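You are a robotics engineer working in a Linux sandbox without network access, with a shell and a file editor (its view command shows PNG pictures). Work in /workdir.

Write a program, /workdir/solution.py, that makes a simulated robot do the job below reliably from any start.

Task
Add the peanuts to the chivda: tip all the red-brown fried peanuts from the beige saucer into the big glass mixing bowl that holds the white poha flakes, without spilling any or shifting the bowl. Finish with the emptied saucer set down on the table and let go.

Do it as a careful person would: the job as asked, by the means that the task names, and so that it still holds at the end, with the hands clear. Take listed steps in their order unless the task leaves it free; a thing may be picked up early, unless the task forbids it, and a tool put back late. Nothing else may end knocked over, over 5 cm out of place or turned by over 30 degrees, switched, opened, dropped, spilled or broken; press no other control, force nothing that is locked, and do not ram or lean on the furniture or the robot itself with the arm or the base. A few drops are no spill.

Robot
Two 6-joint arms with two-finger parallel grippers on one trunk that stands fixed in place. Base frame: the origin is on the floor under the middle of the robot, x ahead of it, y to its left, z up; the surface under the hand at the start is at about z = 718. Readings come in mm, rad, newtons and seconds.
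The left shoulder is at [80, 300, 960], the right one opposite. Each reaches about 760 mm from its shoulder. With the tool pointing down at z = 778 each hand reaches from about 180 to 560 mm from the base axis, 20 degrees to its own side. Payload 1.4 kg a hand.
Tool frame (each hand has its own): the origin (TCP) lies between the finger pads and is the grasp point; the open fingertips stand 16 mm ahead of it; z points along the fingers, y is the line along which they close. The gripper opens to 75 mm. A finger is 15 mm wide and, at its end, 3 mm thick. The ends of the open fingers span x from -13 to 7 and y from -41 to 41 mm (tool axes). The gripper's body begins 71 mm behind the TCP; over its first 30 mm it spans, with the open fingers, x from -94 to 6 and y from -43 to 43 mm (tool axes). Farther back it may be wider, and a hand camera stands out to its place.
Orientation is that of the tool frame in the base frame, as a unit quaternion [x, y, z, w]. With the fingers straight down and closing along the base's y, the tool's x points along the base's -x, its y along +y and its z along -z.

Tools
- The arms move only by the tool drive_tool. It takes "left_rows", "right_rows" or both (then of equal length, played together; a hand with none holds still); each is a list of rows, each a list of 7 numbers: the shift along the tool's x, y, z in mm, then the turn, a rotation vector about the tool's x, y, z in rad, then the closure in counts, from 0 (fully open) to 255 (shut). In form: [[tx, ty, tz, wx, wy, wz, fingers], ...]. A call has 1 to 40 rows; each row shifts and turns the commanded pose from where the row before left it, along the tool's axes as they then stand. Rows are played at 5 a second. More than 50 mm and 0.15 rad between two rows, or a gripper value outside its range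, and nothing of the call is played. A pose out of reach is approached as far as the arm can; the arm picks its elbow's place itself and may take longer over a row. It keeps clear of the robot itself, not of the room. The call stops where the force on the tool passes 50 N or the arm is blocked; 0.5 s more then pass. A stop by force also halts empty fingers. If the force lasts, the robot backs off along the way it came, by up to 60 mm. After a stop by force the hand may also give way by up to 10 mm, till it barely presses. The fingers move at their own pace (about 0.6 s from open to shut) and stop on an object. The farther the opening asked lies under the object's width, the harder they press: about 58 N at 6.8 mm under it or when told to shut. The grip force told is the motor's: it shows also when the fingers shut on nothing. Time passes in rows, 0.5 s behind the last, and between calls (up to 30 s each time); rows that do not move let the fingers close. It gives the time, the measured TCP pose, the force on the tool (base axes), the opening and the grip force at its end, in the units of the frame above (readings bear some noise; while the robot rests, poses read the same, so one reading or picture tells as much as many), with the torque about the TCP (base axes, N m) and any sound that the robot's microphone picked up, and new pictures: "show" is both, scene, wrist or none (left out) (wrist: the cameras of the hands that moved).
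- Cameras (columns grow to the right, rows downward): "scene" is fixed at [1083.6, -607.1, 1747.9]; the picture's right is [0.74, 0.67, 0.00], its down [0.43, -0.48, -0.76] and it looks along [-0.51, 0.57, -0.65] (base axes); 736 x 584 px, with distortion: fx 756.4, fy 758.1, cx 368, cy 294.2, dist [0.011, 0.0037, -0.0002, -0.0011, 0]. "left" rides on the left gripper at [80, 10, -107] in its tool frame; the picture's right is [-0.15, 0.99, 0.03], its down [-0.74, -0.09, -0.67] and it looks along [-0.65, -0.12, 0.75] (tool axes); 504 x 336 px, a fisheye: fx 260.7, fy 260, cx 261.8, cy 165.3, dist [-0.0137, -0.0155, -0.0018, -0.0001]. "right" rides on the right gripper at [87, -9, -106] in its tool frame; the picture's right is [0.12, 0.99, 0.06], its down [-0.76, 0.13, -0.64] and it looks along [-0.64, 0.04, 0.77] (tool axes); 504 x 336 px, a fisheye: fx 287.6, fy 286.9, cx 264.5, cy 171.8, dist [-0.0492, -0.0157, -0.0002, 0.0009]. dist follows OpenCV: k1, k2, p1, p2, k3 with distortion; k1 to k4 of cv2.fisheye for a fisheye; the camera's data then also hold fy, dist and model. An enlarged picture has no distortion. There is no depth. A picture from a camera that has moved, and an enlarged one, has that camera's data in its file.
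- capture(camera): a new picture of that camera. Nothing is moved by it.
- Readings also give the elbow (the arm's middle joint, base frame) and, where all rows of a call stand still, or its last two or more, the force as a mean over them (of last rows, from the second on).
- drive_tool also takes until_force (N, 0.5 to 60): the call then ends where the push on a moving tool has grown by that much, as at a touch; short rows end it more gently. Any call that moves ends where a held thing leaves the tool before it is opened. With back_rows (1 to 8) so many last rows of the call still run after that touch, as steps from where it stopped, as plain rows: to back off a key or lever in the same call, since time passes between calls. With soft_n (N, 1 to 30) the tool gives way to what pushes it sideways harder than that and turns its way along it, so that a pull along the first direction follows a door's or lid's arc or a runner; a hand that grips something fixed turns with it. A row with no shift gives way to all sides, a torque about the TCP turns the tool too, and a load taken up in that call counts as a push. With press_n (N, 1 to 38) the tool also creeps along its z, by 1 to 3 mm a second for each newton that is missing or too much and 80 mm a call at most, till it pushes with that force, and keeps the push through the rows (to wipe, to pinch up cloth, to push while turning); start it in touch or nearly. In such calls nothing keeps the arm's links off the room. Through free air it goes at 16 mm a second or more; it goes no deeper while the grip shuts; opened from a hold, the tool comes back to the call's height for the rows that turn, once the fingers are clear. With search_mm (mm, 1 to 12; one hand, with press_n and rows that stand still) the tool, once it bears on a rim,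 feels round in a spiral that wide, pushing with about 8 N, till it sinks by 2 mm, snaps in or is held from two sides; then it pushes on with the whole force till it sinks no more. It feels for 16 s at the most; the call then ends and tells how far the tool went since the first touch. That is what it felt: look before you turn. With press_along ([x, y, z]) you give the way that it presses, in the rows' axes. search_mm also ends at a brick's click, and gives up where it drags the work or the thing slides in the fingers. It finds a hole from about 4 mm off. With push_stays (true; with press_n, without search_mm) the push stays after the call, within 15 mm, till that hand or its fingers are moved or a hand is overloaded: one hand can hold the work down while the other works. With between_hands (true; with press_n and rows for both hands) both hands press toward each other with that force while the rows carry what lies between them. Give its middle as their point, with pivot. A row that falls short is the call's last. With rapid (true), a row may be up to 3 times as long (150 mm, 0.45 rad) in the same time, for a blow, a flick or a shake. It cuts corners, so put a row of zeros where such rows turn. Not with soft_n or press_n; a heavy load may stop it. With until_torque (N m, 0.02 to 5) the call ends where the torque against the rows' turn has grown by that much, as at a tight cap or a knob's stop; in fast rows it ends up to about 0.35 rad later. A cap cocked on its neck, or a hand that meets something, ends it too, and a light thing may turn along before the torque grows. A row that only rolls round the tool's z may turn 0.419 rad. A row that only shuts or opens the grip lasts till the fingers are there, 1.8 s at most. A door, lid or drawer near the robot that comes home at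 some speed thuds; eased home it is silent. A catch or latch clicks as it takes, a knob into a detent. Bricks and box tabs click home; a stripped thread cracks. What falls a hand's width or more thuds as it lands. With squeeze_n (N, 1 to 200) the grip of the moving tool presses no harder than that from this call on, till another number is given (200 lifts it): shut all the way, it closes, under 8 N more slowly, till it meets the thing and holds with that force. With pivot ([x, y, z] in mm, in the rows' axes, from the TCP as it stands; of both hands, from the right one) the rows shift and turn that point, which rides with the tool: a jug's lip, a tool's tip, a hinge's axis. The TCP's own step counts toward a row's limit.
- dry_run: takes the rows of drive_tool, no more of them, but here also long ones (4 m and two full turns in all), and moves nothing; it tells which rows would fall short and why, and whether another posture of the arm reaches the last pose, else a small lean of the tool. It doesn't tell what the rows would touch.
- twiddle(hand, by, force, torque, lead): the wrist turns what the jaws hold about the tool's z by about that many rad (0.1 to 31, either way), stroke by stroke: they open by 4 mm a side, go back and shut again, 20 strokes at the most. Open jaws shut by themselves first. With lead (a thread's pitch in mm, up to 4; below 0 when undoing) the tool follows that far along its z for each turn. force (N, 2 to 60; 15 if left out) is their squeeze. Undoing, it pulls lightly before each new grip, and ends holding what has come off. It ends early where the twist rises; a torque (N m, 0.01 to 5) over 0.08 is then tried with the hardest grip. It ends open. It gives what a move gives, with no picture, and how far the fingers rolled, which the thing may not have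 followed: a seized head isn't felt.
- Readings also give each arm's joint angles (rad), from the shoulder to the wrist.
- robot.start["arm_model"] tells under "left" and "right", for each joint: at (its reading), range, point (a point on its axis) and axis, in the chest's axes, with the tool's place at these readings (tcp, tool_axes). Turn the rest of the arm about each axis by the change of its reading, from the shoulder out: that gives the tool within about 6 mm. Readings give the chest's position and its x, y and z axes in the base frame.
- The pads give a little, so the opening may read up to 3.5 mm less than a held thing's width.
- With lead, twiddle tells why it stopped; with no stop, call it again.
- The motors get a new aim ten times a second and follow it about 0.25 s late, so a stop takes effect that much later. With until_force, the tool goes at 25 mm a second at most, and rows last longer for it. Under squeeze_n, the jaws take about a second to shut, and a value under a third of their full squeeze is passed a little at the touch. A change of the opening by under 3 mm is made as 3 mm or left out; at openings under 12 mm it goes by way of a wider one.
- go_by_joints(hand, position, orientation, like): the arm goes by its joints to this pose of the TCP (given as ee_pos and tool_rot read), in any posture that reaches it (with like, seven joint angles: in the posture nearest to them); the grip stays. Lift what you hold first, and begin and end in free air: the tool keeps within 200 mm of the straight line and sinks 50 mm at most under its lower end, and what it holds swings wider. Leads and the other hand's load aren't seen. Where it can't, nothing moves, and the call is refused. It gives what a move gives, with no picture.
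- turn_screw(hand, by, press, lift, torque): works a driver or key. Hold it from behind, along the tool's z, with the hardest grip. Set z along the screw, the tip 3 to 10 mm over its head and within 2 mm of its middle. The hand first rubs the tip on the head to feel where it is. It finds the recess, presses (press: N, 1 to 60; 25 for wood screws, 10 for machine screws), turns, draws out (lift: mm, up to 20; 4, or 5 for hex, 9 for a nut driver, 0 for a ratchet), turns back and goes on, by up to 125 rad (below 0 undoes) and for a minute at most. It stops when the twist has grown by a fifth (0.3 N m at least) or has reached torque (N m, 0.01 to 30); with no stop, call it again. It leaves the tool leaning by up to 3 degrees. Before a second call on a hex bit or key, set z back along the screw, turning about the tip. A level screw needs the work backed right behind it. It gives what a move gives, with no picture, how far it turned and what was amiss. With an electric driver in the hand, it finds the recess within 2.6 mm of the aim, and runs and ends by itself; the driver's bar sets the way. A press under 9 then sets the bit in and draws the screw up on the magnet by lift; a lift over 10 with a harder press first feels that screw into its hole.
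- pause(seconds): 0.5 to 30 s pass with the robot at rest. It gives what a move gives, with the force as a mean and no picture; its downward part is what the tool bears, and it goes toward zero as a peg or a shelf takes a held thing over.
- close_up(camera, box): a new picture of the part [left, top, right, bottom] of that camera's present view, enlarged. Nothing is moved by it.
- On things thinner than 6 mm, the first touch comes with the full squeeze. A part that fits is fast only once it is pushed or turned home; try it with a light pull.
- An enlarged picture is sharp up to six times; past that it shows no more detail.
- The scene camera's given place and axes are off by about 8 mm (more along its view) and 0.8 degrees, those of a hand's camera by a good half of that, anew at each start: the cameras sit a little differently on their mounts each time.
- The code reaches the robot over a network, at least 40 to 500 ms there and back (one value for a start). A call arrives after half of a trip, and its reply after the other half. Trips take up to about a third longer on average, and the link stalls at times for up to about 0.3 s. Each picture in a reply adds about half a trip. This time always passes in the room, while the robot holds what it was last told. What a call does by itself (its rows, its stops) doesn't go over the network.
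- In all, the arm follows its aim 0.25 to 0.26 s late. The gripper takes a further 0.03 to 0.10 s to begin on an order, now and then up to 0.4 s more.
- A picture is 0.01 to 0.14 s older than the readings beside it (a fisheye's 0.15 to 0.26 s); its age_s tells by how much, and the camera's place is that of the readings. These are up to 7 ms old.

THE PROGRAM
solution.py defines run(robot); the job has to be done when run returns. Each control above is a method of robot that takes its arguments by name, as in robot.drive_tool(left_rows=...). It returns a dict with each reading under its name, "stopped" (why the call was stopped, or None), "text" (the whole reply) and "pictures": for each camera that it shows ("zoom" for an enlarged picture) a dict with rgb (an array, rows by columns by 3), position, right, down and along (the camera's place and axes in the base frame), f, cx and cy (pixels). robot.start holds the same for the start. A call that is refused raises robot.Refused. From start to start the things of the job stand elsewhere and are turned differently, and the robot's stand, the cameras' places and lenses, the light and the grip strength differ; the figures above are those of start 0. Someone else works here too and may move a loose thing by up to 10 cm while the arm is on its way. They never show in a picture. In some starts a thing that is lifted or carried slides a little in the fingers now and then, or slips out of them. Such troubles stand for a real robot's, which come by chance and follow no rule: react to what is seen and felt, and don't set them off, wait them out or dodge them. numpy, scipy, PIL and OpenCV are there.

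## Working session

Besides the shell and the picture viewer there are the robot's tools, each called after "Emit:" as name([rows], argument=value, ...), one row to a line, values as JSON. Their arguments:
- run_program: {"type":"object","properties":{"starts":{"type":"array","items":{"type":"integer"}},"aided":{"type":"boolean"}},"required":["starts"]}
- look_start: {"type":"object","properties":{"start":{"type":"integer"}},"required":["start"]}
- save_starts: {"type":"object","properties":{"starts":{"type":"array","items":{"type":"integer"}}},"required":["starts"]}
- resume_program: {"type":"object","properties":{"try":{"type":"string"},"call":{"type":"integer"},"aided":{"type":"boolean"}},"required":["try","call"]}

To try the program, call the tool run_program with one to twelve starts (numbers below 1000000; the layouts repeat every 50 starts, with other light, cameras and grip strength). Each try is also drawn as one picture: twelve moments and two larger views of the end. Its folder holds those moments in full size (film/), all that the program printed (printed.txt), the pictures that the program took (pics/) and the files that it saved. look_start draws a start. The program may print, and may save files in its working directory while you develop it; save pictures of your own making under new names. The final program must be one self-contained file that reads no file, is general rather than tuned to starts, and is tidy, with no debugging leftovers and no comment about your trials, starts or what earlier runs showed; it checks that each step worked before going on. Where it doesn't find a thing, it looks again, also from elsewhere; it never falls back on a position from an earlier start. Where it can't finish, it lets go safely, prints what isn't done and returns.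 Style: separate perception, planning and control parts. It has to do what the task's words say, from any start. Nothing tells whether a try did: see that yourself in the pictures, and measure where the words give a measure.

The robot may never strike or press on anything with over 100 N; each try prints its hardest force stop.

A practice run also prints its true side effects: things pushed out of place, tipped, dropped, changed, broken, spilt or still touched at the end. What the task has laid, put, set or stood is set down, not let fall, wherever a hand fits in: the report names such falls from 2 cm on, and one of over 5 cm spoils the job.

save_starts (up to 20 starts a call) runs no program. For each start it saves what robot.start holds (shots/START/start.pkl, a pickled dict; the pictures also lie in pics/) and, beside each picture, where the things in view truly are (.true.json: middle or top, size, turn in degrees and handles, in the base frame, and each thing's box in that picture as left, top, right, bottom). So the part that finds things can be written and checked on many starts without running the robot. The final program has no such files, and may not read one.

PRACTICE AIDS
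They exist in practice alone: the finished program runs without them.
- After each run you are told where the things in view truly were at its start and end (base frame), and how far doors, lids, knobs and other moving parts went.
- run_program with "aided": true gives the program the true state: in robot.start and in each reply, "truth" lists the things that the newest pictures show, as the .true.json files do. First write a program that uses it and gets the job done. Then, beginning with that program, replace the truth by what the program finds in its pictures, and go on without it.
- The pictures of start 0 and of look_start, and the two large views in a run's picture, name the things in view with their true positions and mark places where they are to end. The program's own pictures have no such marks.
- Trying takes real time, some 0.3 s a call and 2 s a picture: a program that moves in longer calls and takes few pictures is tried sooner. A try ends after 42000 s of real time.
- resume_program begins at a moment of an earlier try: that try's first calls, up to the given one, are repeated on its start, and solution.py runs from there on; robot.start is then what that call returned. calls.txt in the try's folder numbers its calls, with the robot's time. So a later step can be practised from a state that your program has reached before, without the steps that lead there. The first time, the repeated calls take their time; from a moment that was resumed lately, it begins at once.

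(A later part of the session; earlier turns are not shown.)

View /workdir/tmp/m0.png

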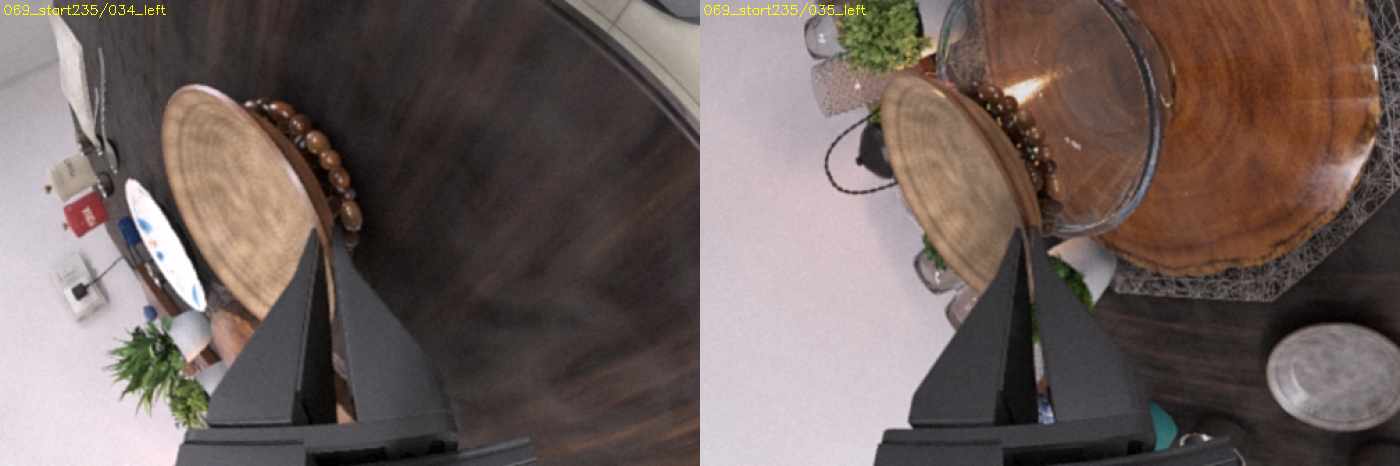

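```bash
cd /workdir && cat build.sh && cat src/f_job.py
```

```text
#!/bin/bash
cd /workdir && cat src/a_head.py src/b_see.py src/c_belief.py src/d_plan.py src/e_control.py src/f_job.py > tmp/sol.py
cat tmp/sol.py dev/wrap.py > tmp/soldev.py
if [ "$1" = final ]; then cp tmp/sol.py solution.py; else cp tmp/soldev.py solution.py; fi
python3 -c "import ast;ast.parse(open('/workdir/solution.py').read())"
# ======================================================================================
# The job
# ======================================================================================

ATTEMPTS, POURS, REGRIPS, PINCHES = 9, 3, 2, 7
AJAR = 15.0                     # the opening for going over the saucer's edge and along its wall
WALL_OPENING = (1.5, 8.0)       # what the opening reads with that wall, and nothing else, between the pads
FIRST_TOUCH, FEELING, SQUEEZE = 6.0, 30.0, 200.0    # N; built up in steps, so that the jaws do not jolt the peanuts out
SLIDE_LIMIT = 7.0               # how far the saucer may slide out before it is taken anew
PEANUT_AREA = 10.0              # mm2; a small part of one peanut
AIMING_STAGES, POURING_STAGES = (2, 4, 4), (6, 7.5, 9, 10.5, 12, 14)

# By about how much the saucer shifts and turns in the tool frame, as it is gripped and as it is carried.
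GRIP_DOUBT = np.array([3, 2.5, 5, 2.5 * DEG, 4 * DEG, 5 * DEG])
SLIDE_DOUBT = np.array([2, 0.7, 4, 2 * DEG, 8 * DEG, 3 * DEG])

Tipping = namedtuple("Tipping", "plan bowl stage")


class Impasse(Exception):
    """Trying again would only do harm."""


class Job:
    def __init__(self, robot):
        self.robot = robot
        self.arms = {hand: Arm(robot, hand) for hand in HANDS}
        self.belief = self.blank_belief()
        self.arm, self.side = self.arms[HANDS[0]], 1
        self.hold = None        # the saucer's pose in the fingers, while it is held
        self.home = None        # its pose where it stood on the table
        self.tipping = None     # the pour under way, while it is over the bowl
        self.emptied, self.dropped, self.pours, self.regrips = False, False, 0, 0

    def blank_belief(self):
        return Belief({hand: arm.chain for hand, arm in self.arms.items()})

    @property
    def chain(self):
        return self.belief.chain(self.arm.hand)

    @property
    def tool(self):
        return self.chain.pose(self.arm.joints)

    @property
    def saucer(self):
        return self.belief.circle(SAUCER)

    @property
    def bowl(self):
        return self.belief.circle(BOWL)

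    @property
    def planned_hold(self):
        return usual_hold(self.side, self.saucer.radius)

    @property
    def held(self):
        """The pose of the saucer in the hand, in the base frame."""
        position, rot = self.tool
        return position + rot @ self.hold.centre, rot @ self.hold.rot

    # ---- Looking ----

    def shoot(self, camera):
        """A new shot, in which what the robot hides is masked."""
        raw = View(self.robot.capture(camera=camera)["pictures"][camera])
        shot = Shot(camera, raw, self.arm.joints)
        if camera != "scene" and self.arm.asked_opening == FULL_OPENING:
            self.belief.calibrate(shot, self.arm.opening)
        view = without_fingers(self.belief.view(shot), self.tool, self.arm.opening)
        if camera == "scene":
            for hand, arm in self.arms.items():
                view = without_arm(view, self.belief.chain(hand), arm.joints)
        return shot._replace(view=view.seen_from(raw.position, raw.rot))

    def sees(self, kind, shot):
        if self.hold:
            view = self.belief.view(shot).without(placed(self.held, saucer_shell(1.04 * self.saucer.radius)))
            shot = shot._replace(view=view.seen_from(shot.view.position, shot.view.rot))
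        return self.belief.locate(kind, shot)

    def finds_both(self, camera):
        shot = self.shoot(camera)
        for kind in (BOWL, SAUCER):
            self.sees(kind, shot)
        return self.belief.known == {BOWL, SAUCER}

    def check_hold(self, doubt=SLIDE_DOUBT):
        """Makes sure that the saucer is still in the fingers, and measures how it lies there."""
        if self.arm.opening < WALL_OPENING[0]:
            raise Setback("the saucer has left the fingers")
        shot = self.shoot(self.arm.hand)
        self.hold = trace_held(self.belief.view(shot), self.tool, self.hold, self.saucer.radius, doubt)
        self.arm.load_point = self.hold.centre - 0.22 * self.saucer.radius * self.hold.rot[:, 2]
        return shot

    def check_apart(self):
        if norm((self.saucer.centre - self.bowl.centre)[:2]) < self.saucer.radius + self.bowl.radius:
            raise Impasse("the saucer lies in or against the bowl")

    def check_empty(self, view, rim):
        self.emptied = peanut_area(view, rim) < PEANUT_AREA
        if not self.emptied:
            raise Setback("peanuts are left in the saucer")

    # ---- Moving ----

    def move(self, path, pace, **how):
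        before = self.arm.joints
        self.arm.follow(path, pace, **how)
        self.belief.arm_moved(self.arm.hand, self.arm.joints - before)

    def move_straight(self, pose, pace, **how):
        self.move(fit_joints(self.chain, straight(self.tool, pose)), pace, **how)

    def travel(self, joints):
        """Takes the empty hand up from the table and on to a posture."""
        table, bowl = self.belief.table(), self.bowl
        rise = min(70 - headroom(self.chain, self.arm.joints, table, bowl), 120)
        if rise > 30:
            self.move_straight(backed_off(self.tool, 0, rise), STEADY)
        if abs(joints - self.arm.joints).max() > 2 * DEG:
            self.move(plan_travel(self.chain, self.arm.joints, joints, table, bowl), BRISK)

    def look_at(self, target, roll=0.0):
        self.travel(plan_look(self.chain, target, self.belief.table(), self.bowl, roll))

    def park(self):
        other = next(arm for arm in self.arms.values() if arm is not self.arm)
        camera = np.array(self.robot.start["pictures"]["scene"]["position"], float)
        self.travel(plan_parking(self.chain, [self.saucer.centre, self.bowl.centre], other.chain.base, camera))

    def carry(self, pose):
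        self.move(fit_joints(self.chain, plan_carry(self.chain, self.hold, self.held, pose), self.hold.centre), STEADY)

    def tip_to(self, goal, pace, arch=0.0):
        plan, bowl, stage = self.tipping
        t = np.linspace(0, 1, 25)
        poses = pour_path(plan, self.hold, self.saucer.radius, bowl, stage + t * (goal - stage))
        poses = backed_off(poses, 0, arch * np.sin(np.pi * t)[:, None])
        lip = self.hold.centre + self.hold.rot @ heading(self.side * (np.pi - plan.lips[int(goal)])) * self.saucer.radius
        self.move(fit_joints(self.chain, poses, lip), pace)
        self.tipping = Tipping(plan, bowl, goal)

    # ---- Steps ----

    def survey(self):
        """Finds both vessels: with the fixed camera, then with the arms out of its way, then with the hands' cameras."""
        if self.finds_both("scene"):
            return
        for yaw in (10 * DEG, 70 * DEG):
            for self.arm in self.arms.values():
                self.travel(rest_posture(self.arm.chain.outward * yaw))
            if self.finds_both("scene"):
                return
        for self.arm in self.arms.values():
            chain = self.arm.chain
            for yaw, distance in ((70, 400), (35, 400), (0, 550), (-25, 550), (-45, 400)):
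                spot = chain.base + distance * heading(chain.outward * yaw * DEG)
                self.look_at(np.r_[spot[:2], self.belief.table() + 100])
                if self.finds_both(self.arm.hand):
                    return
            self.travel(rest_posture(chain.outward * 70 * DEG))
        missing = " and the ".join(sorted({BOWL, SAUCER} - self.belief.known))
        self.belief = self.blank_belief()
        raise Setback(f"the {missing} could not be found")

    def inspect(self, kind):
        """Measures a vessel from close by. Gives the shot that shows it."""
        for roll in (0.0, 50 * DEG, -50 * DEG):
            self.look_at(self.belief.circle(kind).centre, roll)
            shot = self.shoot(self.arm.hand)
            if self.sees(kind, shot):
                return shot
            self.sees(kind, self.shoot("scene"))
        self.park()
        self.belief = self.blank_belief()
        raise Setback(f"the hand's camera does not show the {kind} where it was seen")

    def prepare(self):
        """Picks the hand for the job, parks the other, and measures the vessels."""
        self.survey()
        self.check_apart()
        _, hand, _ = choose_hand({hand: self.belief.chain(hand) for hand in HANDS}, self.saucer, self.bowl)
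        self.arm = self.arms[HANDS[1 - HANDS.index(hand)]]
        self.park()
        self.arm = self.arms[hand]
        self.finds_both("scene")
        for kind in (BOWL, SAUCER):
            self.inspect(kind)
        self.check_apart()
        _, _, self.side = choose_hand({hand: self.chain}, self.saucer, self.bowl)

    def approach(self):
        """Brings the fingers over the saucer's edge, by sight. Gives the heading of the grip."""
        direction = plan_grip(self.chain, self.planned_hold, self.saucer).heading
        self.arm.grip(AJAR)
        self.travel(fit_joints(self.chain, backed_off(self.grip_pose(direction), HOVER[0], HOVER[1] + 40)))
        self.steer(direction, *HOVER, tolerance=8.0)
        self.steer(direction, NEAR)
        return direction

    def steer(self, direction, back=0.0, rise=0.0, tolerance=2.0):
        """Takes the hand to a place back and up from the grip, and corrects it by what its camera shows."""
        for _ in range(3):
            self.move_straight(backed_off(self.grip_pose(direction), back, rise), STEADY if rise else SLOW)
            if not self.sees(SAUCER, self.shoot(self.arm.hand)):
                raise Setback("the saucer was lost from sight on the way to it")
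            miss = norm(backed_off(self.grip_pose(direction), back, rise)[0] - self.tool[0])
            if miss > 5 * tolerance:
                raise Setback("the saucer is no longer where it was")
            if miss < tolerance:
                return

    def grip_pose(self, direction):
        return tool_pose(self.planned_hold, self.saucer.centre, about(2, direction))

    def pinch(self, direction):
        self.steer(direction)
        self.arm.grip(0.0, squeeze_n=FIRST_TOUCH)
        self.arm.grip(0.0, squeeze_n=FEELING)
        self.belief.touched(SAUCER)
        if not WALL_OPENING[0] < self.arm.opening < WALL_OPENING[1]:
            raise Setback(f"the fingers closed to {self.arm.opening:.1f} mm, which is not the saucer's wall")

    def seat(self, direction):
        """Pinches the wall at places along the rim till the pads lie flat on it. Gives the heading of that grip."""
        def angles():
            pads = placed(self.chain.pose(np.array(postures)), np.array([[-PAD, 0, 0]]))[:, 0]
            return bearing(self.saucer.centre - pads)

        postures, openings = [], []
        while True:
            self.pinch(direction)
            postures.append(self.arm.joints)
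            openings.append(self.arm.opening)
            step = plan_seat(angles(), openings)
            if not step:
                self.arm.grip(0.0, squeeze_n=SQUEEZE)
            if not step or len(openings) == PINCHES:
                return direction
            self.arm.grip(AJAR)
            self.sees(SAUCER, self.shoot(self.arm.hand))
            direction = choose_flat(self.chain, self.planned_hold, self.saucer, angles()[-1] + step)

    def pick_up(self):
        """Pinches the saucer's wall, takes up its weight and lifts it clear of the table."""
        direction = self.seat(self.approach())
        self.hold, self.home = self.planned_hold, (self.saucer.centre, about(2, direction))
        self.check_hold(GRIP_DOUBT)
        first_hold = self.hold
        self.move_straight(backed_off(self.tool, 0, 4), SLOW, load=1.0, free=False)
        self.move_straight(tool_pose(self.hold, self.home[0] + LIFT * UP, self.home[1]), SLOW)
        self.check_hold()
        slid = self.hold.centre[2] - first_hold.centre[2]
        if slid > SLIDE_LIMIT and self.regrips < REGRIPS:
            self.regrips += 1
            self.put_back()
            raise Setback(f"the saucer slid by {slid:.0f} mm in the fingers")

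    def line_up(self):
        """Takes the saucer over the bowl and tips it so far that nothing rolls out yet, keeping an eye on the bowl."""
        plan = plan_pour(self.chain, self.hold, self.saucer.radius, self.bowl)
        position, rot = pour_path(plan, self.hold, self.saucer.radius, self.bowl, np.zeros(()))
        self.carry((position + rot @ self.hold.centre, rot @ self.hold.rot))
        self.tipping, seen = Tipping(plan, self.bowl, 0), False
        for stage in AIMING_STAGES:
            shot = self.check_hold()
            seen |= self.sees(BOWL, shot) or self.sees(BOWL, self.shoot("scene"))
            if norm(self.bowl.centre - self.tipping.bowl.centre) > 15:
                raise Setback("the bowl is no longer where it was")
            self.tipping = self.tipping._replace(bowl=self.bowl)
            self.tip_to(stage, STEADY)
        if not seen:
            self.put_back()
            raise Setback("the bowl was not seen under the saucer")

    def pour(self):
        """Tips the saucer out, levels it and looks into it."""
        self.line_up()
        for stage in POURING_STAGES:
            self.check_hold()
            self.tip_to(stage, SLOW)
        self.arm.wait(1.5)
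        self.emptied, self.pours = True, self.pours + 1
        self.level()
        view = self.belief.view(self.check_hold())
        if self.pours < POURS:
            centre, rot = self.held
            self.check_empty(view, Circle(centre, rot[:, 2], self.saucer.radius))

    def level(self):
        if self.tipping and self.tipping.stage:
            self.tip_to(0, BRISK if self.emptied else STEADY, arch=20.0)
        self.tipping = None

    def put_back(self):
        """Sets the saucer down where it stood."""
        self.level()
        centre, rot = self.home
        self.carry((centre + LIFT * UP, rot))
        self.check_hold()
        self.move_straight(tool_pose(self.hold, centre, rot), SLOW, free=False)
        self.move_straight(tool_pose(self.hold, centre - 1.5 * UP, rot), SLOW, load=0.0, free=False)
        self.let_go()

    def let_go(self):
        """Opens the fingers a little and draws them back along themselves."""
        self.hold = self.tipping = None
        self.arm.grip(AJAR)
        self.move_straight(backed_off(self.tool, HOVER[0]), SLOW, load=0.0)
        self.move_straight(backed_off(self.tool, 0, 50), STEADY)
        self.arm.grip(FULL_OPENING)

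    def check_result(self):
        """Makes sure that the saucer stands on the table and is empty."""
        if not self.belief.known:
            self.survey()
        view = self.belief.view(self.inspect(SAUCER))
        self.check_apart()
        self.check_empty(view, self.saucer)

    def recover(self):
        """Leaves the saucer level in the hand, or else the hand open and clear of it."""
        if self.hold and self.arm.opening > WALL_OPENING[0]:
            self.level()
        elif self.arm.asked_opening < FULL_OPENING:
            self.dropped |= self.hold is not None
            self.let_go()

    def attempt(self):
        """Does what is left of the job."""
        self.recover()
        if not self.emptied:
            if not self.hold:
                self.prepare()
                self.pick_up()
            self.pour()
        if self.hold:
            self.put_back()
        self.check_result()
        self.park()

    def give_up(self):
        self.recover()
        if self.hold:
            self.put_back()
        self.park()


def succeeds(robot, action, attempts):
    for _ in range(attempts):
        try:
            action()
            return True
        except (Setback, robot.Refused) as trouble:
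            print("Setback:", trouble)
        except Impasse as trouble:
            print("Stopping:", trouble)
            break
    return False


def run(robot):
    job = Job(robot)
    if succeeds(robot, job.attempt, ATTEMPTS):
        print("Done: the saucer was tipped out over the bowl and stands empty on the table.")
    else:
        succeeds(robot, job.give_up, 3)
        print("Not done:", "the saucer is not seen on the table." if job.emptied else "the peanuts are not all in the bowl.")
    if job.dropped:
        print("The saucer slipped out of the fingers on the way; peanuts may have been spilt.")
```

```bash
cd /workdir && cat src/a_head.py src/d_plan.py src/e_control.py
```

```text
"""Tips the peanuts from the beige saucer into the glass bowl and sets the saucer down again.

Perception traces the rims of both vessels and fuses them into one belief, which also calibrates
the arm and the cameras. Planning picks a hand, a grip on the saucer's wall and a tipping motion.
Control plays these motions on the soft joints. The job at the end ties the parts together.
Lengths are in mm and angles in rad; a pose is a pair (position, rotation matrix).
"""
from collections import namedtuple
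from copy import copy

import cv2
import numpy as np
from scipy import fft
from scipy.ndimage import gaussian_filter, gaussian_filter1d, map_coordinates, maximum_filter
from scipy.optimize import least_squares
from scipy.spatial.transform import Rotation

# ======================================================================================
# Geometry
# ======================================================================================

DEG = np.pi / 180
UP = np.array([0.0, 0.0, 1.0])

# Balls (x, y, z, radius) in the tool frame that cover the fingers, gripper, wrist and camera.
HAND_BALLS = np.array([
    [-3, 0, 8, 11], [-12, 0, -18, 20], [-16, 0, -48, 26], [-48, 0, -55, 24], [-78, 0, -70, 22],
    [-6, 34, -84, 17], [-6, -34, -84, 17], [-82, 34, -84, 17], [-82, -34, -84, 17], [-6, 0, -84, 17],
    [-44, 30, -84, 20], [-44, -30, -84, 20], [-44, 0, -125, 34], [-44, 0, -166, 45],
    [20, 0, -130, 10], [55, 0, -123, 10], [92, 0, -116, 26]], float)

Circle = namedtuple("Circle", "centre normal radius")


def norm(v):
    return np.linalg.norm(v, axis=-1)


def unit(v):
    return v / np.maximum(norm(v), 1e-12)[..., None]


def wrap(angle):
    return (angle + np.pi) % (2 * np.pi) - np.pi


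def heading(angle):
    return np.stack([np.cos(angle), np.sin(angle), np.zeros_like(angle)], -1)


def bearing(v):
    return np.arctan2(v[..., 1], v[..., 0])


def turn(rotvec):
    return Rotation.from_rotvec(rotvec).as_matrix()


def rotvec_of(matrix):
    return Rotation.from_matrix(matrix).as_rotvec()


def about(axis, angle):
    """Rotation matrices about the coordinate axis 0, 1 or 2."""
    i, j = (axis + 1) % 3, (axis + 2) % 3
    m = np.zeros(np.shape(angle) + (3, 3))
    m[..., axis, axis] = 1
    m[..., i, i] = m[..., j, j] = np.cos(angle)
    m[..., j, i] = np.sin(angle)
    m[..., i, j] = -m[..., j, i]
    return m


def turn_onto(a, b):
    """The least rotation that takes the unit vector a to b."""
    axis = np.cross(a, b)
    return turn(unit(axis) * np.arctan2(norm(axis), a @ b))


def plane_axes(normal):
    first = unit(np.cross(normal, np.eye(3)[np.argmin(abs(normal))]))
    return first, np.cross(normal, first)


def circle_points(circle, count=120):
    a, b = plane_axes(circle.normal)
    t = np.arange(count)[:, None] * 2 * np.pi / count
    return circle.centre + circle.radius * (np.cos(t) * a + np.sin(t) * b)


def placed(pose, points):
    """Points given in the frame of a pose (or of many poses), in the base frame."""
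    return pose[0][..., None, :] + points @ np.swapaxes(pose[1], -1, -2)


def segment_gap(points, a, b):
    """Distance of points from the line segment between a and b."""
    along = np.sum((points - a) * (b - a), -1) / np.sum((b - a) ** 2, -1)
    return norm(points - a - np.clip(along, 0, 1)[..., None] * (b - a))


def straight(start, end, count=20):
    """Poses along the straight way between two poses."""
    t = np.linspace(0, 1, count)[:, None]
    return start[0] + t * (end[0] - start[0]), turn(t * rotvec_of(end[1] @ start[1].T)) @ start[1]


def ramp(value, low, high):
    return np.clip((value - low) / (high - low), 0, 1)


def kalman(x, cov, terms, news, noise):
    """A state and its covariance after a linear measurement that differs by news from what was expected."""
    gain = cov @ terms.T @ np.linalg.inv(terms @ cov @ terms.T + np.eye(len(news)) * np.square(noise))
    rest = np.eye(len(x)) - gain @ terms
    return x + gain @ news, rest @ cov @ rest.T + gain * np.square(noise) @ gain.T


class Chain:
    """Kinematics of one arm. Its joints are: yaw, shoulder, elbow, wrist pitch, wrist bend, roll."""

    SHOULDER, UPPER, FORE, KINK, NECK = 20.0, 264.0, 252.25, 0.2402, 74.0
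    HAND = np.array([44.0, 0.0, 166.3])
    MOVING = [0, 1, 3, 4, 5, 6]

    def __init__(self, name, start):
        model = start["arm_model"][name]
        self.outward = 1 if name == "left" else -1
        self.base = np.add(start["chest position"], [*model["point"][0][:2], model["point"][1][2]])
        self.zero, self.tilt = np.zeros(6), np.eye(3)
        ends = np.array([self.joints(q) for q in np.transpose(model["range"])])
        self.low, self.high = ends.min(0) + 0.07, ends.max(0) - 0.07
        self.low[2] = self.KINK + 0.15

    def corrected(self, zero, shift, tilt):
        """This arm with errors of its joints' zeros and of its foot's place."""
        chain = copy(self)
        chain.zero, chain.base, chain.tilt = zero, self.base + shift, turn([*tilt, 0])
        return chain

    def joints(self, reading):
        s = -self.outward
        return (np.array(reading, float)[self.MOVING] - [0, 0, 0, 0, np.pi / 2, 0]) * [s, 1, 1, 1, s, s]

    def links(self, q):
        """Shoulder, elbow, end of the forearm and middle of the wrist."""
        q = q + self.zero
        out = heading(q[..., 0])
        points = [self.SHOULDER * out]
        for length, lean in ((self.UPPER, q[..., 1]), (self.FORE, q[..., 1] + q[..., 2] - self.KINK),
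                             (self.NECK, q[..., 1:4].sum(-1))):
            points.append(points[-1] + length * (np.sin(lean)[..., None] * out + np.cos(lean)[..., None] * UP))
        return self.base + np.stack(points, -2) @ self.tilt.T

    def pose(self, q):
        a = q + self.zero
        rot = (self.tilt @ about(2, a[..., 0]) @ about(1, a[..., 1:4].sum(-1))
               @ about(0, a[..., 4]) @ about(2, a[..., 5]))
        return self.links(q)[..., 3, :] + rot @ self.HAND, rot

    def solve(self, pose):
        """Joints for a pose. Beyond the reach the elbow comes out past its limit."""
        wrist = (pose[0] - pose[1] @ self.HAND - self.base) @ self.tilt
        yaw = bearing(wrist)
        m = about(2, -yaw) @ self.tilt.T @ pose[1]
        lean = wrap(np.arctan2(m[..., 0, 2], m[..., 2, 2]) - np.pi / 2) + np.pi / 2
        out = norm(wrist[..., :2]) - self.SHOULDER - self.NECK * np.sin(lean)
        rise = wrist[..., 2] - self.NECK * np.cos(lean)
        cos = (out ** 2 + rise ** 2 - self.UPPER ** 2 - self.FORE ** 2) / (2 * self.UPPER * self.FORE)
        fold = np.arccos(np.clip(cos, -1, 1)) - np.maximum(cos - 1, 0)
        shoulder = np.arctan2(out, rise) - np.arctan2(self.FORE * np.sin(fold), self.UPPER + self.FORE * np.cos(fold))
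        elbow = fold + self.KINK
        bend, roll = -np.arcsin(np.clip(m[..., 1, 2], -1, 1)), np.arctan2(m[..., 1, 0], m[..., 1, 1])
        return np.stack([yaw, shoulder, elbow, lean - shoulder - elbow, bend, roll], -1) - self.zero

    def margin(self, q):
        """How far the tightest joint is from its limit."""
        return np.minimum(q - self.low, self.high - q).min(-1)

    def levers(self, q, point):
        """Torque (N m) on each joint from a weight of 1 N at a point of the tool frame."""
        def height(q):
            position, rot = self.pose(q)
            return (position + rot @ point)[..., 2]

        return height(q)[..., None] - height(q[..., None, :] + np.eye(6) / 1000)


# ======================================================================================
# Planning
# ======================================================================================

WALL = 45 * DEG     # slope of the saucer's wall
BITE = 0.0          # how far past the saucer's edge the TCP goes; any deeper, the fingertips pinch peanuts
PAD = 6.0           # how far the middle of the pads lies beside the TCP, away from the camera
INSET = 2.2         # how far the middle of the wall lies inside the traced edge
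NEAR = 30.0         # how far back from the grip the fingers are lined up with the wall
LIFT = 20.0         # how high over its place the saucer is held to be looked at
HOVER = (55.0, 35.0)                                # how far back and up from the grip the approach begins
CAMERA = np.array([83.0, 0.0, -106.0])              # about where a hand's camera sits, in the tool frame
FREE_SIGHT = unit(np.array([-0.47, 0.0, 0.88]))     # and where it looks past the fingers

# The tipping motion: tilt of the saucer, height of its lip over the bowl's rim, how far the lip stays
# short of the bowl's middle along the pouring direction, and how much it matters that it is there.
TILTS = np.arange(0, 150, 10) * DEG
LIP_HEIGHT = np.interp(TILTS / DEG, [0, 20, 40, 60, 90, 120, 140], [64, 42, 24, 12, 6, 12, 24])
LIP_BACK = np.interp(TILTS / DEG, [0, 20, 40, 60, 140], [-30, -10, 10, 16, 2])
LIP_WEIGHT = np.interp(TILTS / DEG, [0, 20, 50], [0.02, 0.1, 1.0])

# To the fingers the wall is a ring of flats: their number, the opening (mm) on the middle of one,
# and how much wider that is toward the corner, where the squeeze bears on a wedge.
FLATS, FLAT_OPENING = 16, 3.85
WEDGE = np.array([0, 1.5, 3, 5, 7.5, 11.25]) * DEG, [0, 0.1, 0.5, 1.2, 1.55, 1.7]

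Hold = namedtuple("Hold", "side centre rot")           # the saucer's pose in the tool frame
Pour = namedtuple("Pour", "cost directions shorts lips")
Grip = namedtuple("Grip", "cost heading")


def usual_hold(side, radius):
    """The saucer pinched by its wall, with the camera to the left (side 1) or right (side -1).

    The saucer's frame lies in the middle of its rim, with x away from the fingers and z up.
    """
    z = np.array([np.cos(WALL), 0, -np.sin(WALL)])
    x = np.array([0.0, side, 0])
    rot = np.array([x, np.cross(z, x), z])
    return Hold(side, rot @ [radius, 0, 0] - [PAD, side * INSET, BITE], rot)


def tool_pose(hold, centre, rot):
    """The tool pose that puts a held saucer at this centre and rotation."""
    tool = rot @ hold.rot.T
    return centre - tool @ hold.centre, tool


def backed_off(pose, back, rise=0.0):
    return pose[0] - back * pose[1][..., 2] + rise * UP, pose[1]


def bowl_gap(points, bowl):
    """Distance of points from the bowl's wall and from the board under it."""
    flat = np.stack([norm((points - bowl.centre)[..., :2]) - bowl.radius, points[..., 2] - bowl.centre[2]], -1)
    wall = segment_gap(flat, np.zeros(2), np.array([-0.2, -0.8]) * bowl.radius)
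    return np.minimum(wall - BEAD * bowl.radius, flat[..., 1] + bowl.radius)


def shortfall(value, wanted, scale):
    return (np.maximum(wanted - value, 0) / scale) ** 2


def strain(chain, q):
    """Cost of postures near the joints' limits or near a stretched elbow."""
    return shortfall(chain.margin(q), 0.18, 0.04) + shortfall(q[..., 2] - chain.KINK, 0.5, 0.25)


def fit_joints(chain, poses, point=np.zeros(3)):
    """Joints for tool poses. Where these lie past a joint's limit, a point of the tool frame keeps its place best."""
    def errors(q, position, rot):
        reached, turned = chain.pose(q)
        return np.r_[reached - position + (turned - rot) @ point, 80 * rotvec_of(turned @ rot.T)]

    bounds = chain.low + 0.03, chain.high - 0.03
    exact = chain.solve(poses)
    q = np.clip(exact, *bounds)
    for i in np.ndindex(q.shape[:-1]):
        if np.any(q[i] != exact[i]):
            q[i] = least_squares(errors, q[i], bounds=bounds, args=(poses[0][i], poses[1][i]), ftol=1e-4).x
    return q


def pour_poses(side, radius, bowl, stage, direction, short, lip):
    """Saucer poses (centre, rotation) at stages of the tipping, which may lie between those of TILTS.

    It pours along direction, displaced by short, over the point of its rim that is lip away from the fingers.
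    """
    tilt, height, back = (np.interp(stage, np.arange(len(TILTS)), table) for table in (TILTS, LIP_HEIGHT, LIP_BACK))
    tipped = about(2, direction) @ about(1, tilt)
    aim = bowl.centre + short + height[..., None] * UP - back[..., None] * heading(direction)
    return aim - radius * tipped[..., 0], tipped @ about(2, side * (lip - np.pi))


def cheapest_path(costs, axes):
    """Cheapest run through a grid of costs for each stage, where a step costs its squared length on the axes."""
    totals = [costs[0]]
    for cost in costs[1:]:
        total = totals[-1]
        for i, axis in enumerate(axes):
            total = np.moveaxis((np.moveaxis(total, i, -1)[..., None, :] + (axis[:, None] - axis) ** 2).min(-1), -1, i)
        totals.append(total + cost)
    path, steps = [], 0
    for total in totals[::-1]:
        path.insert(0, np.unravel_index(np.argmin(total + steps), total.shape))
        steps = sum((grid - grid[path[0]]) ** 2 for grid in np.meshgrid(*axes, indexing="ij"))
    return totals[-1].min(), np.array(path)


def plan_pour(chain, hold, radius, bowl):
    """The best way to tip the saucer sideways over the bowl, with the hand clear of it and on its near side."""
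    outward = bearing(bowl.centre - chain.base)
    directions = outward + hold.side * np.arange(48, 180, 8) * DEG
    shorts = np.array([0.0, 8, 16, 24, 33, 44, 56, 70, 90])
    lips = np.arange(76, 175, 8) * DEG
    stage, direction, short, lip = np.ix_(np.arange(len(TILTS)), directions, shorts, lips)
    centre, rot = pour_poses(hold.side, radius, bowl, stage, direction, -short[..., None] * heading(outward), lip)
    tool = tool_pose(hold, centre, rot)
    balls = placed(tool, HAND_BALLS[:, :3])
    hand_gap = (bowl_gap(balls, bowl) - HAND_BALLS[:, 3]).min(-1)
    saucer_gap = bowl_gap(placed((centre, rot[..., :1, :, :]), saucer_shell(radius)), bowl).min(-1)
    sideways = abs((balls - bowl.centre) @ heading(outward + np.pi / 2)).max(-1)
    costs = (strain(chain, chain.solve(tool)) + shortfall(hand_gap, 30, 6) + shortfall(saucer_gap, 18, 4)
             + LIP_WEIGHT[stage] * (short / 14) ** 2 + shortfall(-sideways, -110, 35)
             + shortfall(lip, 100 * DEG, 40 * DEG))
    cost, path = cheapest_path(costs, [directions / (22 * DEG), shorts / 28, lips / (22 * DEG)])
    return Pour(cost, directions[path[:, 0]], -shorts[path[:, 1], None] * heading(outward), lips[path[:, 2]])


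def pour_path(pour, hold, radius, bowl, stages):
    """Tool poses at the given stages of a planned pour."""
    def at(values):
        return np.interp(stages, np.arange(len(TILTS)), gaussian_filter1d(values, 0.6, mode="nearest"))

    short = np.stack([at(column) for column in pour.shorts.T], -1)
    return tool_pose(hold, *pour_poses(hold.side, radius, bowl, stages, at(pour.directions), short, at(pour.lips)))


def trunk_gap(chain, q):
    """Distance of the hand from its own upper arm and from the beam that carries the arms."""
    balls = placed(chain.pose(q), HAND_BALLS[:, :3])
    beam = norm(np.maximum(abs(balls - [30, 0, chain.base[2] - 110]) - [100, abs(chain.base[1]) + 100, 45], 0))
    links = chain.links(q)
    own = segment_gap(balls, links[..., :1, :] - 40 * UP, links[..., 1:2, :]) - 45
    return (np.minimum(beam, own) - HAND_BALLS[:, 3]).min(-1)


def headroom(chain, q, table, bowl):
    """How far the hand is above the low things on the table, the bowl and the tall things behind that."""
    balls = placed(chain.pose(q), HAND_BALLS[:, :3])
    offset = balls - bowl.centre
    tops = table + 40 + ramp(norm(offset[..., :2]), bowl.radius + 110, bowl.radius + 50) * (bowl.centre[2] - table - 30)
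    tops = np.maximum(tops, table + 230 * ramp(offset @ heading(bearing(bowl.centre - chain.base)), -110, -30))
    return (balls[..., 2] - HAND_BALLS[:, 3] - tops).min(-1)


def grip_costs(chain, hold, saucer, headings):
    """How ill it suits the arm to pinch the saucer's wall from each of these headings."""
    swing = hold.side * wrap(headings - bearing(saucer.centre - chain.base))
    grip = tool_pose(hold, saucer.centre, about(2, headings))
    costs = ((swing - 15 * DEG) / (40 * DEG)) ** 2
    for back, rise in ((0, 0), (NEAR, 0), HOVER, (0, 80)):
        q = chain.solve(backed_off(grip, back, rise))
        costs = costs + strain(chain, q) + shortfall(trunk_gap(chain, q), 50, 10)
    return costs


def plan_grip(chain, hold, saucer):
    """The best heading from which to pinch the saucer's wall."""
    headings = bearing(saucer.centre - chain.base) + hold.side * np.arange(-40, 135, 5) * DEG
    costs = grip_costs(chain, hold, saucer, headings)
    return Grip(costs.min(), headings[costs.argmin()])


def choose_flat(chain, hold, saucer, flat):
    """The heading of this flat of the wall, or of one next to it where that suits the arm much better."""
    steps = np.array([0, -1, 1])
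    headings = flat + steps * 2 * np.pi / FLATS
    return headings[np.argmin(grip_costs(chain, hold, saucer, headings) + 1.5 * abs(steps))]


def plan_seat(angles, openings):
    """From the openings felt at angles round the rim: how far round from the last the pads would lie flat (0: there)."""
    def wedge(offset):
        return np.interp(abs(wrap(offset * FLATS)) / FLATS, *WEDGE)

    steps = np.linspace(-np.pi, np.pi, 60, endpoint=False) / FLATS
    step, bias, slop, angle = np.ix_(steps, np.linspace(-0.9, 0.9, 19), np.linspace(-1.5, 1.5, 7) * DEG, angles - angles[-1])
    excess = wedge(angle + slop - step)
    fits = np.exp(-0.5 * ((FLAT_OPENING + bias + excess - openings) / 0.18) ** 2) + 0.01
    odds = fits[..., -1:] * fits[..., :-1].mean(2, keepdims=True).prod(3, keepdims=True) * np.exp(-0.5 * (bias / 0.3) ** 2)
    if np.sum(odds * excess[..., -1:]) < 0.3 * odds.sum():
        return 0.0
    return steps[np.argmin(np.minimum(wedge(steps[:, None] - steps), 0.8) @ odds.sum((1, 2, 3)))]


def plan_look(chain, target, table, bowl, roll=0.0):
    """Joints at which the hand's camera looks down at a point, past the fingers."""
    lean, distance = (a.ravel() for a in np.meshgrid(np.arange(110, 215, 5) * DEG, np.arange(230, 500, 20)))
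    rot = about(2, bearing(target - chain.base)) @ about(1, lean) @ about(2, roll)
    sight = rot @ FREE_SIGHT
    q = chain.solve((target - rot @ CAMERA - distance[:, None] * sight, rot))
    cost = (strain(chain, q) + shortfall(trunk_gap(chain, q), 70, 10) + shortfall(headroom(chain, q, table, bowl), 65, 8)
            + ((distance - 250) / 100) ** 2 + shortfall(-sight[:, 2], 0.9, 0.15))
    return q[cost.argmin()]


def plan_travel(chain, start, end, table, bowl):
    """A joint path for the empty hand, arched as far as needed to clear what stands on the table."""
    t = np.linspace(0, 1, 30)[:, None]
    position, rot = chain.pose(start + t * (end - start))
    arches = np.array([0.0, 25, 50, 80, 120])
    paths = chain.solve((position + arches[:, None, None] * np.sin(np.pi * t) * UP, rot))
    paths = np.clip(paths, chain.low, chain.high)
    costs = shortfall(headroom(chain, paths, table, bowl), 45, 15) + shortfall(trunk_gap(chain, paths), 50, 10)
    return paths[np.argmin(costs.sum(1) + arches / 10)]


def rest_posture(yaw):
    """Folded up, with the hand high and pointing down."""
    return np.array([yaw, -0.1, 1.45, 1.3, 0.0, 0.0])


def plan_parking(chain, targets, other_base, camera):
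    """A rest posture that leaves the other arm its way to the targets and the fixed camera its view."""
    yaws = np.arange(-20, 85, 10) * DEG
    q = np.array([rest_posture(chain.outward * yaw) for yaw in yaws])
    points = np.concatenate([chain.links(q)[:, 1:], placed(chain.pose(q), HAND_BALLS[[0, -1], :3])], 1)
    cost = (yaws / (60 * DEG)) ** 2
    for target in targets:
        cost += shortfall(segment_gap(points[..., :2], other_base[:2], target[:2]).min(1), 300, 25)
        cost += shortfall(segment_gap(points, camera, target).min(1), 170, 60)
    return q[cost.argmin()]


def plan_carry(chain, hold, start, end):
    """Tool poses that take the level saucer between two poses, moving sideways only at the greater height."""
    t = np.linspace(0, 1, 40)
    first, last = start[0] - chain.base, end[0] - chain.base
    rising = last[2] > first[2]
    upward = np.sin(np.pi / 2 * ramp(t, 0, 0.5)) if rising else 1 - np.sin(np.pi / 2 * ramp(t, 1, 0.5))
    onward = (1 - np.cos(np.pi * (ramp(t, 0.1, 1) if rising else ramp(t, 0, 0.9)))) / 2
    reach = norm(first[:2]) + onward * (norm(last[:2]) - norm(first[:2]))
    centre = reach[:, None] * heading(bearing(first) + onward * wrap(bearing(last) - bearing(first)))
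    centre[:, 2] = first[2] + upward * (last[2] - first[2])
    return tool_pose(hold, chain.base + centre, turn(onward[:, None] * rotvec_of(end[1] @ start[1].T)) @ start[1])


def choose_hand(chains, saucer, bowl):
    """(cost, hand, side) of the best way to do the job with any of these arms."""
    options = []
    for hand, chain in chains.items():
        for side in (1, -1):
            hold = usual_hold(side, saucer.radius)
            cost = plan_grip(chain, hold, saucer).cost + plan_pour(chain, hold, saucer.radius, bowl).cost
            options.append((cost, hand, side))
    return min(options)


# ======================================================================================
# Control
# ======================================================================================

FULL_OPENING = 75.0
ROWS_A_SECOND, ROWS_A_CALL, ROW_SHIFT, ROW_TURN = 5, 40, 48.0, 0.145

Pace = namedtuple("Pace", "speed spin")     # mm/s and rad/s at the most
BRISK, STEADY, SLOW = Pace(200.0, 0.68), Pace(110.0, 0.4), Pace(35.0, 0.2)


class Setback(Exception):
    """A step did not work; the message says what was seen or felt."""


class Arm:
    """Plays joint paths on one arm. It aims ahead by the lag that friction and a load cause, and learns that lag."""

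    FRICTION = np.array([0.18, 0.48, 0.33, 0.4, 0.35, 0.25]) * DEG
    STIFFNESS = np.array([80.0, 80, 80, 14, 14, 14])     # N m/rad

    def __init__(self, robot, hand):
        self.robot, self.hand, self.chain = robot, hand, Chain(hand, robot.start)
        self.joints, self.opening = self.state(robot.start)
        self.aim, self.sense, self.asked_opening = self.joints, np.zeros(6), FULL_OPENING
        self.load, self.load_point = 0.0, np.zeros(3)
        # What is learnt: each joint's lag beyond the usual friction, and the weight (N) of a full load.
        self.model = np.r_[np.zeros(6), 2.4]
        self.cov = np.diag(np.r_[[0.3 * DEG] * 6, 0.6] ** 2)

    def state(self, reply):
        return self.chain.joints(reply[self.hand + "_joint angles"]), reply[self.hand + "_opening"]

    def lag_terms(self, q):
        sag = self.load * self.chain.levers(q, self.load_point) / self.STIFFNESS
        return np.column_stack([np.eye(6), -sag])

    def lag(self, q):
        return self.sense * self.FRICTION + self.lag_terms(q) @ self.model

    def learn(self):
        news = self.aim - self.joints - self.lag(self.joints)
        self.cov += np.diag(np.r_[[0.1 * DEG] * 6, 0.12 * self.load] ** 2)
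        self.model, self.cov = kalman(self.model, self.cov, self.lag_terms(self.joints), news, 0.2 * DEG)

    def rows_to(self, aim, opening):
        """Rows that take the commanded pose on to these joints."""
        start, end = self.chain.pose(self.aim), self.chain.pose(aim)
        shift, twist = (end[0] - start[0]) @ start[1], rotvec_of(start[1].T @ end[1])
        count = int(max(norm(shift) / ROW_SHIFT, norm(twist) / ROW_TURN)) + 1
        self.aim, self.asked_opening = aim, opening
        closure = 255 * (1 - opening / FULL_OPENING)
        return [np.r_[shift @ turn(i * twist / count) / count, twist / count, closure].tolist() for i in range(count)]

    def play(self, rows, **options):
        for first in range(0, len(rows), ROWS_A_CALL):
            reply = self.robot.drive_tool(**{self.hand + "_rows": rows[first:first + ROWS_A_CALL]}, **options)
            self.joints, self.opening = self.state(reply)
            if reply["stopped"]:
                self.aim, self.sense = self.joints, np.zeros(6)
                self.cov[:6, :6] += np.eye(6) * DEG ** 2
                raise Setback(f"the {self.hand} arm was stopped: {reply['stopped']}")

    def follow(self, path, pace, load=None, free=True):
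        """Eases along a joint path from where the arm is, while its share of the load changes to the given one."""
        path = path + np.linspace(1, 0, len(path))[:, None] * (self.joints - path[0])
        position, rot = self.chain.pose(path)
        turns = np.maximum(norm(rotvec_of(rot[1:] @ np.swapaxes(rot[:-1], 1, 2))), abs(np.diff(path, axis=0)).max(1) / 1.5)
        times = np.r_[0, np.cumsum(np.maximum(norm(np.diff(position, axis=0)) / pace.speed, turns / pace.spin) + 1e-6)]
        load_from, load_to = self.load, self.load if load is None else load
        count = 3 + int(ROWS_A_SECOND * np.pi / 2 * max(times[-1], abs(load_to - load_from)))
        rows, last = [], self.joints
        for share in (1 - np.cos(np.pi * np.arange(1, count + 1) / count)) / 2:
            q = np.array([np.interp(share * times[-1], times, column) for column in path.T])
            self.sense = np.clip(self.sense + (q - last) / (0.06 * DEG), -1, 1)
            self.load, last = load_from + share * (load_to - load_from), q
            rows += self.rows_to(np.clip(q + self.lag(q), self.chain.low, self.chain.high), self.asked_opening)
        self.play(rows + self.rows_to(self.aim, self.asked_opening))
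        if free:
            self.learn()

    def grip(self, opening, **options):
        self.play(2 * self.rows_to(self.aim, opening), **options)

    def wait(self, seconds):
        self.joints, self.opening = self.state(self.robot.pause(seconds=seconds))
```

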